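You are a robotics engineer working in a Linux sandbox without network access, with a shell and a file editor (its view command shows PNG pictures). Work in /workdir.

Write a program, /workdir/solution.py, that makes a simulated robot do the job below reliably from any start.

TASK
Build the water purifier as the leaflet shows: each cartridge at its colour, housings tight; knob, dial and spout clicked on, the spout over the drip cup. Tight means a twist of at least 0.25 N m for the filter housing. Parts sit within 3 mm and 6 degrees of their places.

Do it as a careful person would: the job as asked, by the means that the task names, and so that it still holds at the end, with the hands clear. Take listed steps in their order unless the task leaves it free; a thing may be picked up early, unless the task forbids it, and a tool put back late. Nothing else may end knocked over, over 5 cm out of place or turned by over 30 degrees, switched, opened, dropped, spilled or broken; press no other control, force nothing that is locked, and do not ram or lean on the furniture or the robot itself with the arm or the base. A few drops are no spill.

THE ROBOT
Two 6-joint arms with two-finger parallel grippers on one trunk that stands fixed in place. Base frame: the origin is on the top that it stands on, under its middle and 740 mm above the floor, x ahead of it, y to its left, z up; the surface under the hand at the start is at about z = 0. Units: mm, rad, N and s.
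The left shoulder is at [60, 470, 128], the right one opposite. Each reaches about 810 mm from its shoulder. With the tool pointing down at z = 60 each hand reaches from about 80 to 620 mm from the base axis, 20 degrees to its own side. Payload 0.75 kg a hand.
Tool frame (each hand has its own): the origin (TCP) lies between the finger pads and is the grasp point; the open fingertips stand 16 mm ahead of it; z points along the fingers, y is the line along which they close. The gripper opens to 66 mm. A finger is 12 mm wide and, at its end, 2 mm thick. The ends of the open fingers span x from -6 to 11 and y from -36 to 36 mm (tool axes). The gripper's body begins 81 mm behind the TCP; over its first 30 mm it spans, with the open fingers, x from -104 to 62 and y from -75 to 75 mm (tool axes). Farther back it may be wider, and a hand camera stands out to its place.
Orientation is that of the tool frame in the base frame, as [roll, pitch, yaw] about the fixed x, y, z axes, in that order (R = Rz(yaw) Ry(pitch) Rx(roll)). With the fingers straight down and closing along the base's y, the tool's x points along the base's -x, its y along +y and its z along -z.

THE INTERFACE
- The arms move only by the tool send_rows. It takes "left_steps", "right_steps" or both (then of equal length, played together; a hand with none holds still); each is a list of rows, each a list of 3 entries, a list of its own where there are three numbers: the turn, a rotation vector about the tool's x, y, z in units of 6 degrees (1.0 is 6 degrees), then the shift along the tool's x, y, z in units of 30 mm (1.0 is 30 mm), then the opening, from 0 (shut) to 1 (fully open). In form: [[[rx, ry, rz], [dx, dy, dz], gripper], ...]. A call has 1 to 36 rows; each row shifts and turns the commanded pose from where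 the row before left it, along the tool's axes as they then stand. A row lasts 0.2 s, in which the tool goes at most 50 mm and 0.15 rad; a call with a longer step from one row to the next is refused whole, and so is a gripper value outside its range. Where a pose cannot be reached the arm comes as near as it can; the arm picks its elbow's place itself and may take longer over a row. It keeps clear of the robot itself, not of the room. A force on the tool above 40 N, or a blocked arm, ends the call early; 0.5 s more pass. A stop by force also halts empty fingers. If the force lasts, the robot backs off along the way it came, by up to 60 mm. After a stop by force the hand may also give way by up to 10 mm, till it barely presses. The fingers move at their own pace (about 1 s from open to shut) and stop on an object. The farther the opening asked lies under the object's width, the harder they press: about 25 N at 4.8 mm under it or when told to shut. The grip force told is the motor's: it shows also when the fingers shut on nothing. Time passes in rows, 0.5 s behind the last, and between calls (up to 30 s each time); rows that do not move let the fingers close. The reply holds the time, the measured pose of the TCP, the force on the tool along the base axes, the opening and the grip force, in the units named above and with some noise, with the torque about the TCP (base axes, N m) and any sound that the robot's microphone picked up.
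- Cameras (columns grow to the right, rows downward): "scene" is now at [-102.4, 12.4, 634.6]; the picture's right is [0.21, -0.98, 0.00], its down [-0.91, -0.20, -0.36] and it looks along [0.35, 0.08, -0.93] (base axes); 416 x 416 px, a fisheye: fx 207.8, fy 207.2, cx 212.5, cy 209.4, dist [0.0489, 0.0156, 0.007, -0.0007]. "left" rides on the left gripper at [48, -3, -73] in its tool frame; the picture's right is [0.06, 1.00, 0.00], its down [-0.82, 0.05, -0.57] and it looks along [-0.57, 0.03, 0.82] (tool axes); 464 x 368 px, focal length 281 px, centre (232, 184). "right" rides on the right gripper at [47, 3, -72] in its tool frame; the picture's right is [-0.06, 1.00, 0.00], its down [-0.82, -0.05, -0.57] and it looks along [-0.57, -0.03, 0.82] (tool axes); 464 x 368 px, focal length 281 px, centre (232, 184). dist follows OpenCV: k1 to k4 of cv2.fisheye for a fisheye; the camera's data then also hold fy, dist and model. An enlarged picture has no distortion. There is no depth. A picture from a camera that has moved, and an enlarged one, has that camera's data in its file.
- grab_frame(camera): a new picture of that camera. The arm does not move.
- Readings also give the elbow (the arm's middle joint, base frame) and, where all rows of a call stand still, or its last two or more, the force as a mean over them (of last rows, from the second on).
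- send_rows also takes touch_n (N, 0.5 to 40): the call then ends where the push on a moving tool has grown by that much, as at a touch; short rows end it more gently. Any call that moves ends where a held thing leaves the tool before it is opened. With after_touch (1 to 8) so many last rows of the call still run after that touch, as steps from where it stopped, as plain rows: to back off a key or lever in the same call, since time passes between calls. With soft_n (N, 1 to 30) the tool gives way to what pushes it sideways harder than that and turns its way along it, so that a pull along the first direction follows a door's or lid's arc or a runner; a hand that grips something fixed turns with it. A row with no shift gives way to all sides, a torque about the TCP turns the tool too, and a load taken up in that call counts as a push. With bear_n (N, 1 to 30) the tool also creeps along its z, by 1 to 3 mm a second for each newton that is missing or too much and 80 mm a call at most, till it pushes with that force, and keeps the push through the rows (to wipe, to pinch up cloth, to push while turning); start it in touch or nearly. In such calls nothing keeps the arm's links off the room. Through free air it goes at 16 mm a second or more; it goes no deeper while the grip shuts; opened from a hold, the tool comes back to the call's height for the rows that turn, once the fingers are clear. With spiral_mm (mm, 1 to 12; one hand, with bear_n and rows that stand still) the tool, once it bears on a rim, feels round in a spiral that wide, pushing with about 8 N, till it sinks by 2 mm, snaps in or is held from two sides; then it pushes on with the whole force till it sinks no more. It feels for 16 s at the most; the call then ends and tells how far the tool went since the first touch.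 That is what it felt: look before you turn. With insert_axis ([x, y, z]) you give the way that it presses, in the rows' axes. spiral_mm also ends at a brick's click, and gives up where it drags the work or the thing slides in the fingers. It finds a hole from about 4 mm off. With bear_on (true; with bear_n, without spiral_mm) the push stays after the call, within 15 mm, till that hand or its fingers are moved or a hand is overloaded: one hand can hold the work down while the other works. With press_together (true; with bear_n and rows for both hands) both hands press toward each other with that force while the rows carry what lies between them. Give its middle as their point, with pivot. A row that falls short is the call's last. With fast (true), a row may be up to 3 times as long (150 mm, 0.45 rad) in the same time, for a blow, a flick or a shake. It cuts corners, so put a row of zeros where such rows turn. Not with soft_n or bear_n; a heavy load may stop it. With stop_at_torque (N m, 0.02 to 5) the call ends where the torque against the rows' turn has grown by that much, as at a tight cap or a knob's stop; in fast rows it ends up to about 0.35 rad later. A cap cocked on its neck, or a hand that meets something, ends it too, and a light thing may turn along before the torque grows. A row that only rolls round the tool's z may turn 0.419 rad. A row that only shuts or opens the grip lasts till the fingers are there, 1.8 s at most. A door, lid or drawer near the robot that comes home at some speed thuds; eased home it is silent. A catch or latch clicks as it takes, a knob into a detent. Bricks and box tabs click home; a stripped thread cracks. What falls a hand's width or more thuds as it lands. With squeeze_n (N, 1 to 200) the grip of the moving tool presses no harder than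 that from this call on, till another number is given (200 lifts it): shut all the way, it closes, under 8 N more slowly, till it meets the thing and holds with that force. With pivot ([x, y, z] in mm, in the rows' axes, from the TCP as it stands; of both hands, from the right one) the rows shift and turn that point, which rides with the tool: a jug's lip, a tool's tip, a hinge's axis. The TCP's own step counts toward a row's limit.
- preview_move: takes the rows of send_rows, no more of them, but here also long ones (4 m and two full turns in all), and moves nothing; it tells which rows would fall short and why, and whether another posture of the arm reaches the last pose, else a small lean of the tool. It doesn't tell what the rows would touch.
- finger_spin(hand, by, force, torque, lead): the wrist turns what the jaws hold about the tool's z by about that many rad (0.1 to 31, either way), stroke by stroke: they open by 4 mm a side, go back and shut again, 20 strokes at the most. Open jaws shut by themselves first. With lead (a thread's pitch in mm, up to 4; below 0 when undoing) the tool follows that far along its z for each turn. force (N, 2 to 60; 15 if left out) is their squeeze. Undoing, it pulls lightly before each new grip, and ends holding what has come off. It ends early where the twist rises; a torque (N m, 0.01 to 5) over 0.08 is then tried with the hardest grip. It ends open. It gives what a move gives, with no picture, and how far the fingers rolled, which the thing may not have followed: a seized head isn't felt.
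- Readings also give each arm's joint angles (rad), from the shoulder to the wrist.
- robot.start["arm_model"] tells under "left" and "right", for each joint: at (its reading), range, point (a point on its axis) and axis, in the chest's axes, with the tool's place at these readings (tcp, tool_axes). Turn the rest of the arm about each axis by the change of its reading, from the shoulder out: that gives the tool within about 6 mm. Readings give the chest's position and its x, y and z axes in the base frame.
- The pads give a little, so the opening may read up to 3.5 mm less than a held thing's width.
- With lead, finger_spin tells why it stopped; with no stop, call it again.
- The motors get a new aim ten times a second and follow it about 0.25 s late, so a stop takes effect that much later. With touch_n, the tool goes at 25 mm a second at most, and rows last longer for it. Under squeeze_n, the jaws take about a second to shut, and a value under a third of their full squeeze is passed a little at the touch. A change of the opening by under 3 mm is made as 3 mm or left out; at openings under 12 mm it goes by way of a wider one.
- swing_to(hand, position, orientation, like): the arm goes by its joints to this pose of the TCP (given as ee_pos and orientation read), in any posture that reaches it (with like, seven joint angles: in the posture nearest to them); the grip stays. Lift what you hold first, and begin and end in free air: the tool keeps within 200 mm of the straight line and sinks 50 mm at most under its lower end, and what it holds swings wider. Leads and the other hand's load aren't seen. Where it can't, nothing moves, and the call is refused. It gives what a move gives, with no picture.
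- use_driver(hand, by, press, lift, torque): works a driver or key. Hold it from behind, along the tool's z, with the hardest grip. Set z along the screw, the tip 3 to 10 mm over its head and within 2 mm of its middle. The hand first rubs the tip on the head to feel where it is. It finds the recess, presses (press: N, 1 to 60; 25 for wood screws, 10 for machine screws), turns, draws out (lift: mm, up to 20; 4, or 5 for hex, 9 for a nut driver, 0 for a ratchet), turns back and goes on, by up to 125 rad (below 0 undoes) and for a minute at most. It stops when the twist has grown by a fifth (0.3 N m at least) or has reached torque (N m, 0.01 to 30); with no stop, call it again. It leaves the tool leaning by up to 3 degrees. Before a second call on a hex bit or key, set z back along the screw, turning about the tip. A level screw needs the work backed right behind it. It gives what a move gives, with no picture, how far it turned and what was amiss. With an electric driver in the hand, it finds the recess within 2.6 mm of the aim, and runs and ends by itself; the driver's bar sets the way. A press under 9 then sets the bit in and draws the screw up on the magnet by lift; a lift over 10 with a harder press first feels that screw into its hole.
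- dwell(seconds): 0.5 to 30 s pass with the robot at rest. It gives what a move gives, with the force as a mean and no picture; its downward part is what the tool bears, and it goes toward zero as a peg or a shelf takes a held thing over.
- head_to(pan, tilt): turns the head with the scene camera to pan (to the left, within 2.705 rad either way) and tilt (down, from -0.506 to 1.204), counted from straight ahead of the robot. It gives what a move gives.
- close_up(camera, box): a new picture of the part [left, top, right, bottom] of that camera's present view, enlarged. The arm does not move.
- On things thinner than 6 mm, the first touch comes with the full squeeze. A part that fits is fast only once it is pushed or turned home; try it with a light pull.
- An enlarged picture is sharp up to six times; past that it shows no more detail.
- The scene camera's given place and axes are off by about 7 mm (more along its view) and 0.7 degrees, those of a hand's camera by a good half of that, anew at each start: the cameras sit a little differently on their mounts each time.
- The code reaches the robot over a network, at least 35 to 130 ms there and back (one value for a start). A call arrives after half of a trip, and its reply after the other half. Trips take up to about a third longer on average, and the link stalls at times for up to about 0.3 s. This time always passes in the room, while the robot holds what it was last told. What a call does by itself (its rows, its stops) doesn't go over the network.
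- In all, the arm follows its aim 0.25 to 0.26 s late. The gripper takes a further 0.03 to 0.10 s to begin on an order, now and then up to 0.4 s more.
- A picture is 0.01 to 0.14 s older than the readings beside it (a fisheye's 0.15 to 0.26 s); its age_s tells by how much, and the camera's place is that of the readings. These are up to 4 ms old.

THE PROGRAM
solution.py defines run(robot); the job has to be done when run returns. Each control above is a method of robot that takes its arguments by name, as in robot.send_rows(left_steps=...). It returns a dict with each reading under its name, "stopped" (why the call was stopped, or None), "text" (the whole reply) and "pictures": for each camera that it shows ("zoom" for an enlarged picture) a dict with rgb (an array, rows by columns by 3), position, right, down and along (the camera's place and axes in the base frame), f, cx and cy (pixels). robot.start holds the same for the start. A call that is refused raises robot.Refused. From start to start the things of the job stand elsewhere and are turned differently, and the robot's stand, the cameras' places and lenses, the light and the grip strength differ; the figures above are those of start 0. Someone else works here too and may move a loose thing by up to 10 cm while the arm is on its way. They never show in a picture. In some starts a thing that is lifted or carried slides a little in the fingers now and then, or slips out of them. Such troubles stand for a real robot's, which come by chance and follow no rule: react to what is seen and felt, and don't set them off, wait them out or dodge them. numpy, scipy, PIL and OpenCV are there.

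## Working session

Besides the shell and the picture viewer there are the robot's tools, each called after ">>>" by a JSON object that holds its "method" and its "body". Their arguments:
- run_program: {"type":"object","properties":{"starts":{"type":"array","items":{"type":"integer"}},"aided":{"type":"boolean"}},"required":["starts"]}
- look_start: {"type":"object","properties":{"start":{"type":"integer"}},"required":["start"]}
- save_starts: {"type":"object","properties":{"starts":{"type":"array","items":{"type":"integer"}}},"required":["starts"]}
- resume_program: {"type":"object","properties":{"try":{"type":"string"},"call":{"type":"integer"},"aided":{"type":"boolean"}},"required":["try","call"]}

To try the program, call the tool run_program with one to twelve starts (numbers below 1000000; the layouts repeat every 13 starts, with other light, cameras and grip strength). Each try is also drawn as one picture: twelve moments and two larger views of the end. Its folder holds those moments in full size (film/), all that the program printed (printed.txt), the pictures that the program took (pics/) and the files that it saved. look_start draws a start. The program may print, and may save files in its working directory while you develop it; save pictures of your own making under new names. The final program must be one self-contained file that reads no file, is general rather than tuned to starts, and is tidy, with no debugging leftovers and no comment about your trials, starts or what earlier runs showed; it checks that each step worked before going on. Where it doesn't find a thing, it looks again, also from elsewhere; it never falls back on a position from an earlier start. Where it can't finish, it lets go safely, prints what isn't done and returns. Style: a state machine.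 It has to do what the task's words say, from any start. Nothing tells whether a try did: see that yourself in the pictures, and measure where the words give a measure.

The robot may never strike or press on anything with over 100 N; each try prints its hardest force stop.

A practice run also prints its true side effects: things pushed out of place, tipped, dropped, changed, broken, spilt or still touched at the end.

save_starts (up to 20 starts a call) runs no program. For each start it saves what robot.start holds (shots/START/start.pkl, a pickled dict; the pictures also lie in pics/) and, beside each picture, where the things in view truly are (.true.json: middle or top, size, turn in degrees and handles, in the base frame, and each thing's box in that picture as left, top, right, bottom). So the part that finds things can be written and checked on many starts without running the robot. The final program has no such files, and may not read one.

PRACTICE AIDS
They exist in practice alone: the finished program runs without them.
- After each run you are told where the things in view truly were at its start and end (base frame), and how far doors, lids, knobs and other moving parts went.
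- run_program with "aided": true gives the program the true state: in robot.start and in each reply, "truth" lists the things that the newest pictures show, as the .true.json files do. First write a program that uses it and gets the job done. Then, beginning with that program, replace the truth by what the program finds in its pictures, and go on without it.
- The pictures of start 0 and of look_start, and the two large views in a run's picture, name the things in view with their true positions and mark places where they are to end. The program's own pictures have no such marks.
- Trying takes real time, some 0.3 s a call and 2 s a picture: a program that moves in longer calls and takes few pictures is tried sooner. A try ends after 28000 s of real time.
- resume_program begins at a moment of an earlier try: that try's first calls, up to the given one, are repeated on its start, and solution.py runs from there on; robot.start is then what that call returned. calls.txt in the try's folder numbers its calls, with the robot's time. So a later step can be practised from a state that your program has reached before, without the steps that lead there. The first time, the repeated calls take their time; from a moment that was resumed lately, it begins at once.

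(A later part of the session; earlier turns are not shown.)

View /workdir/runs/075_start125/film.png

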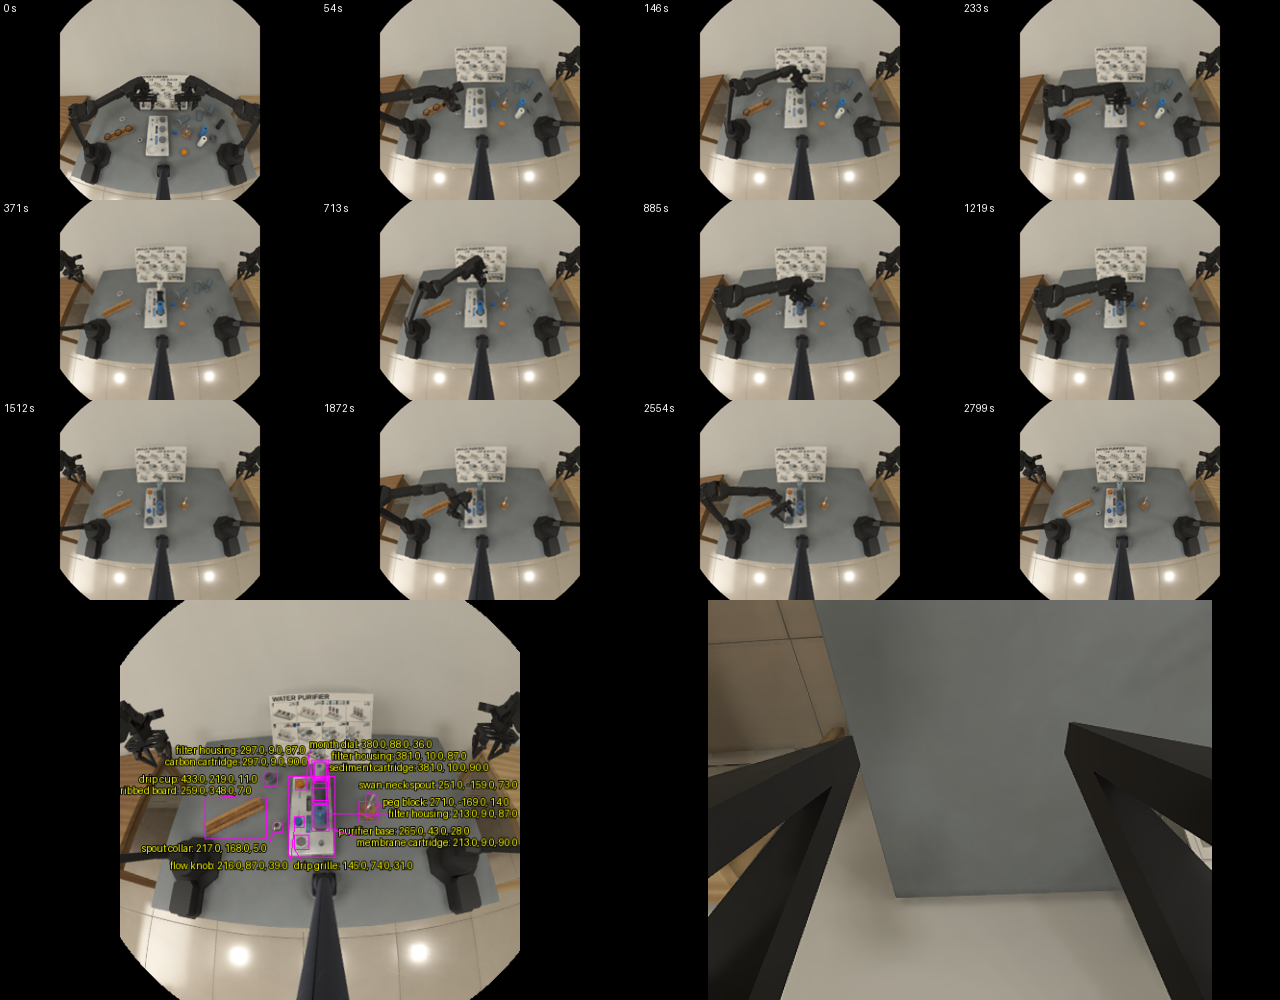

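View /workdir/runs/075_start138/film.png

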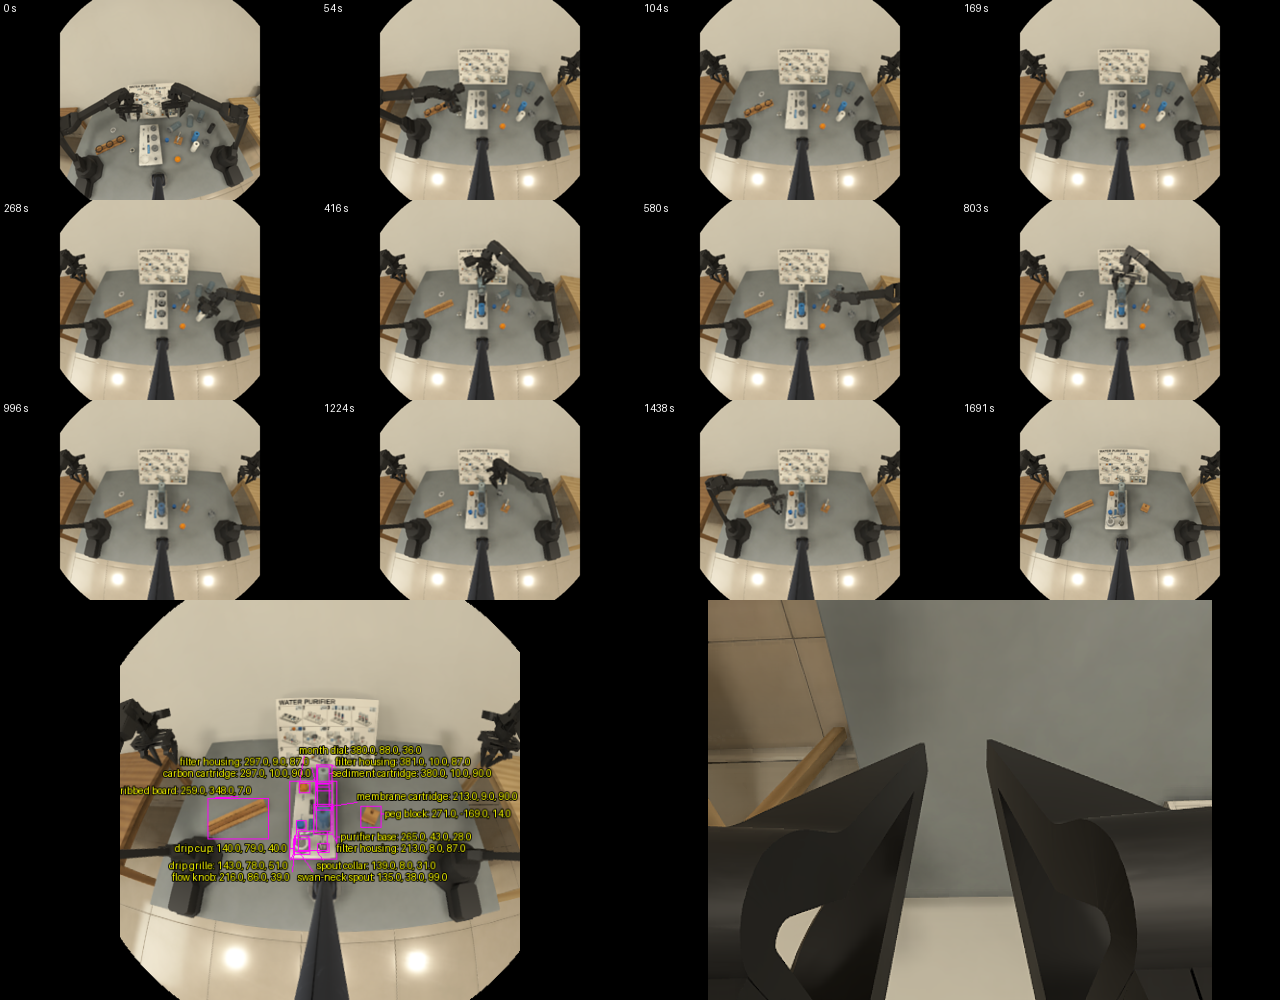

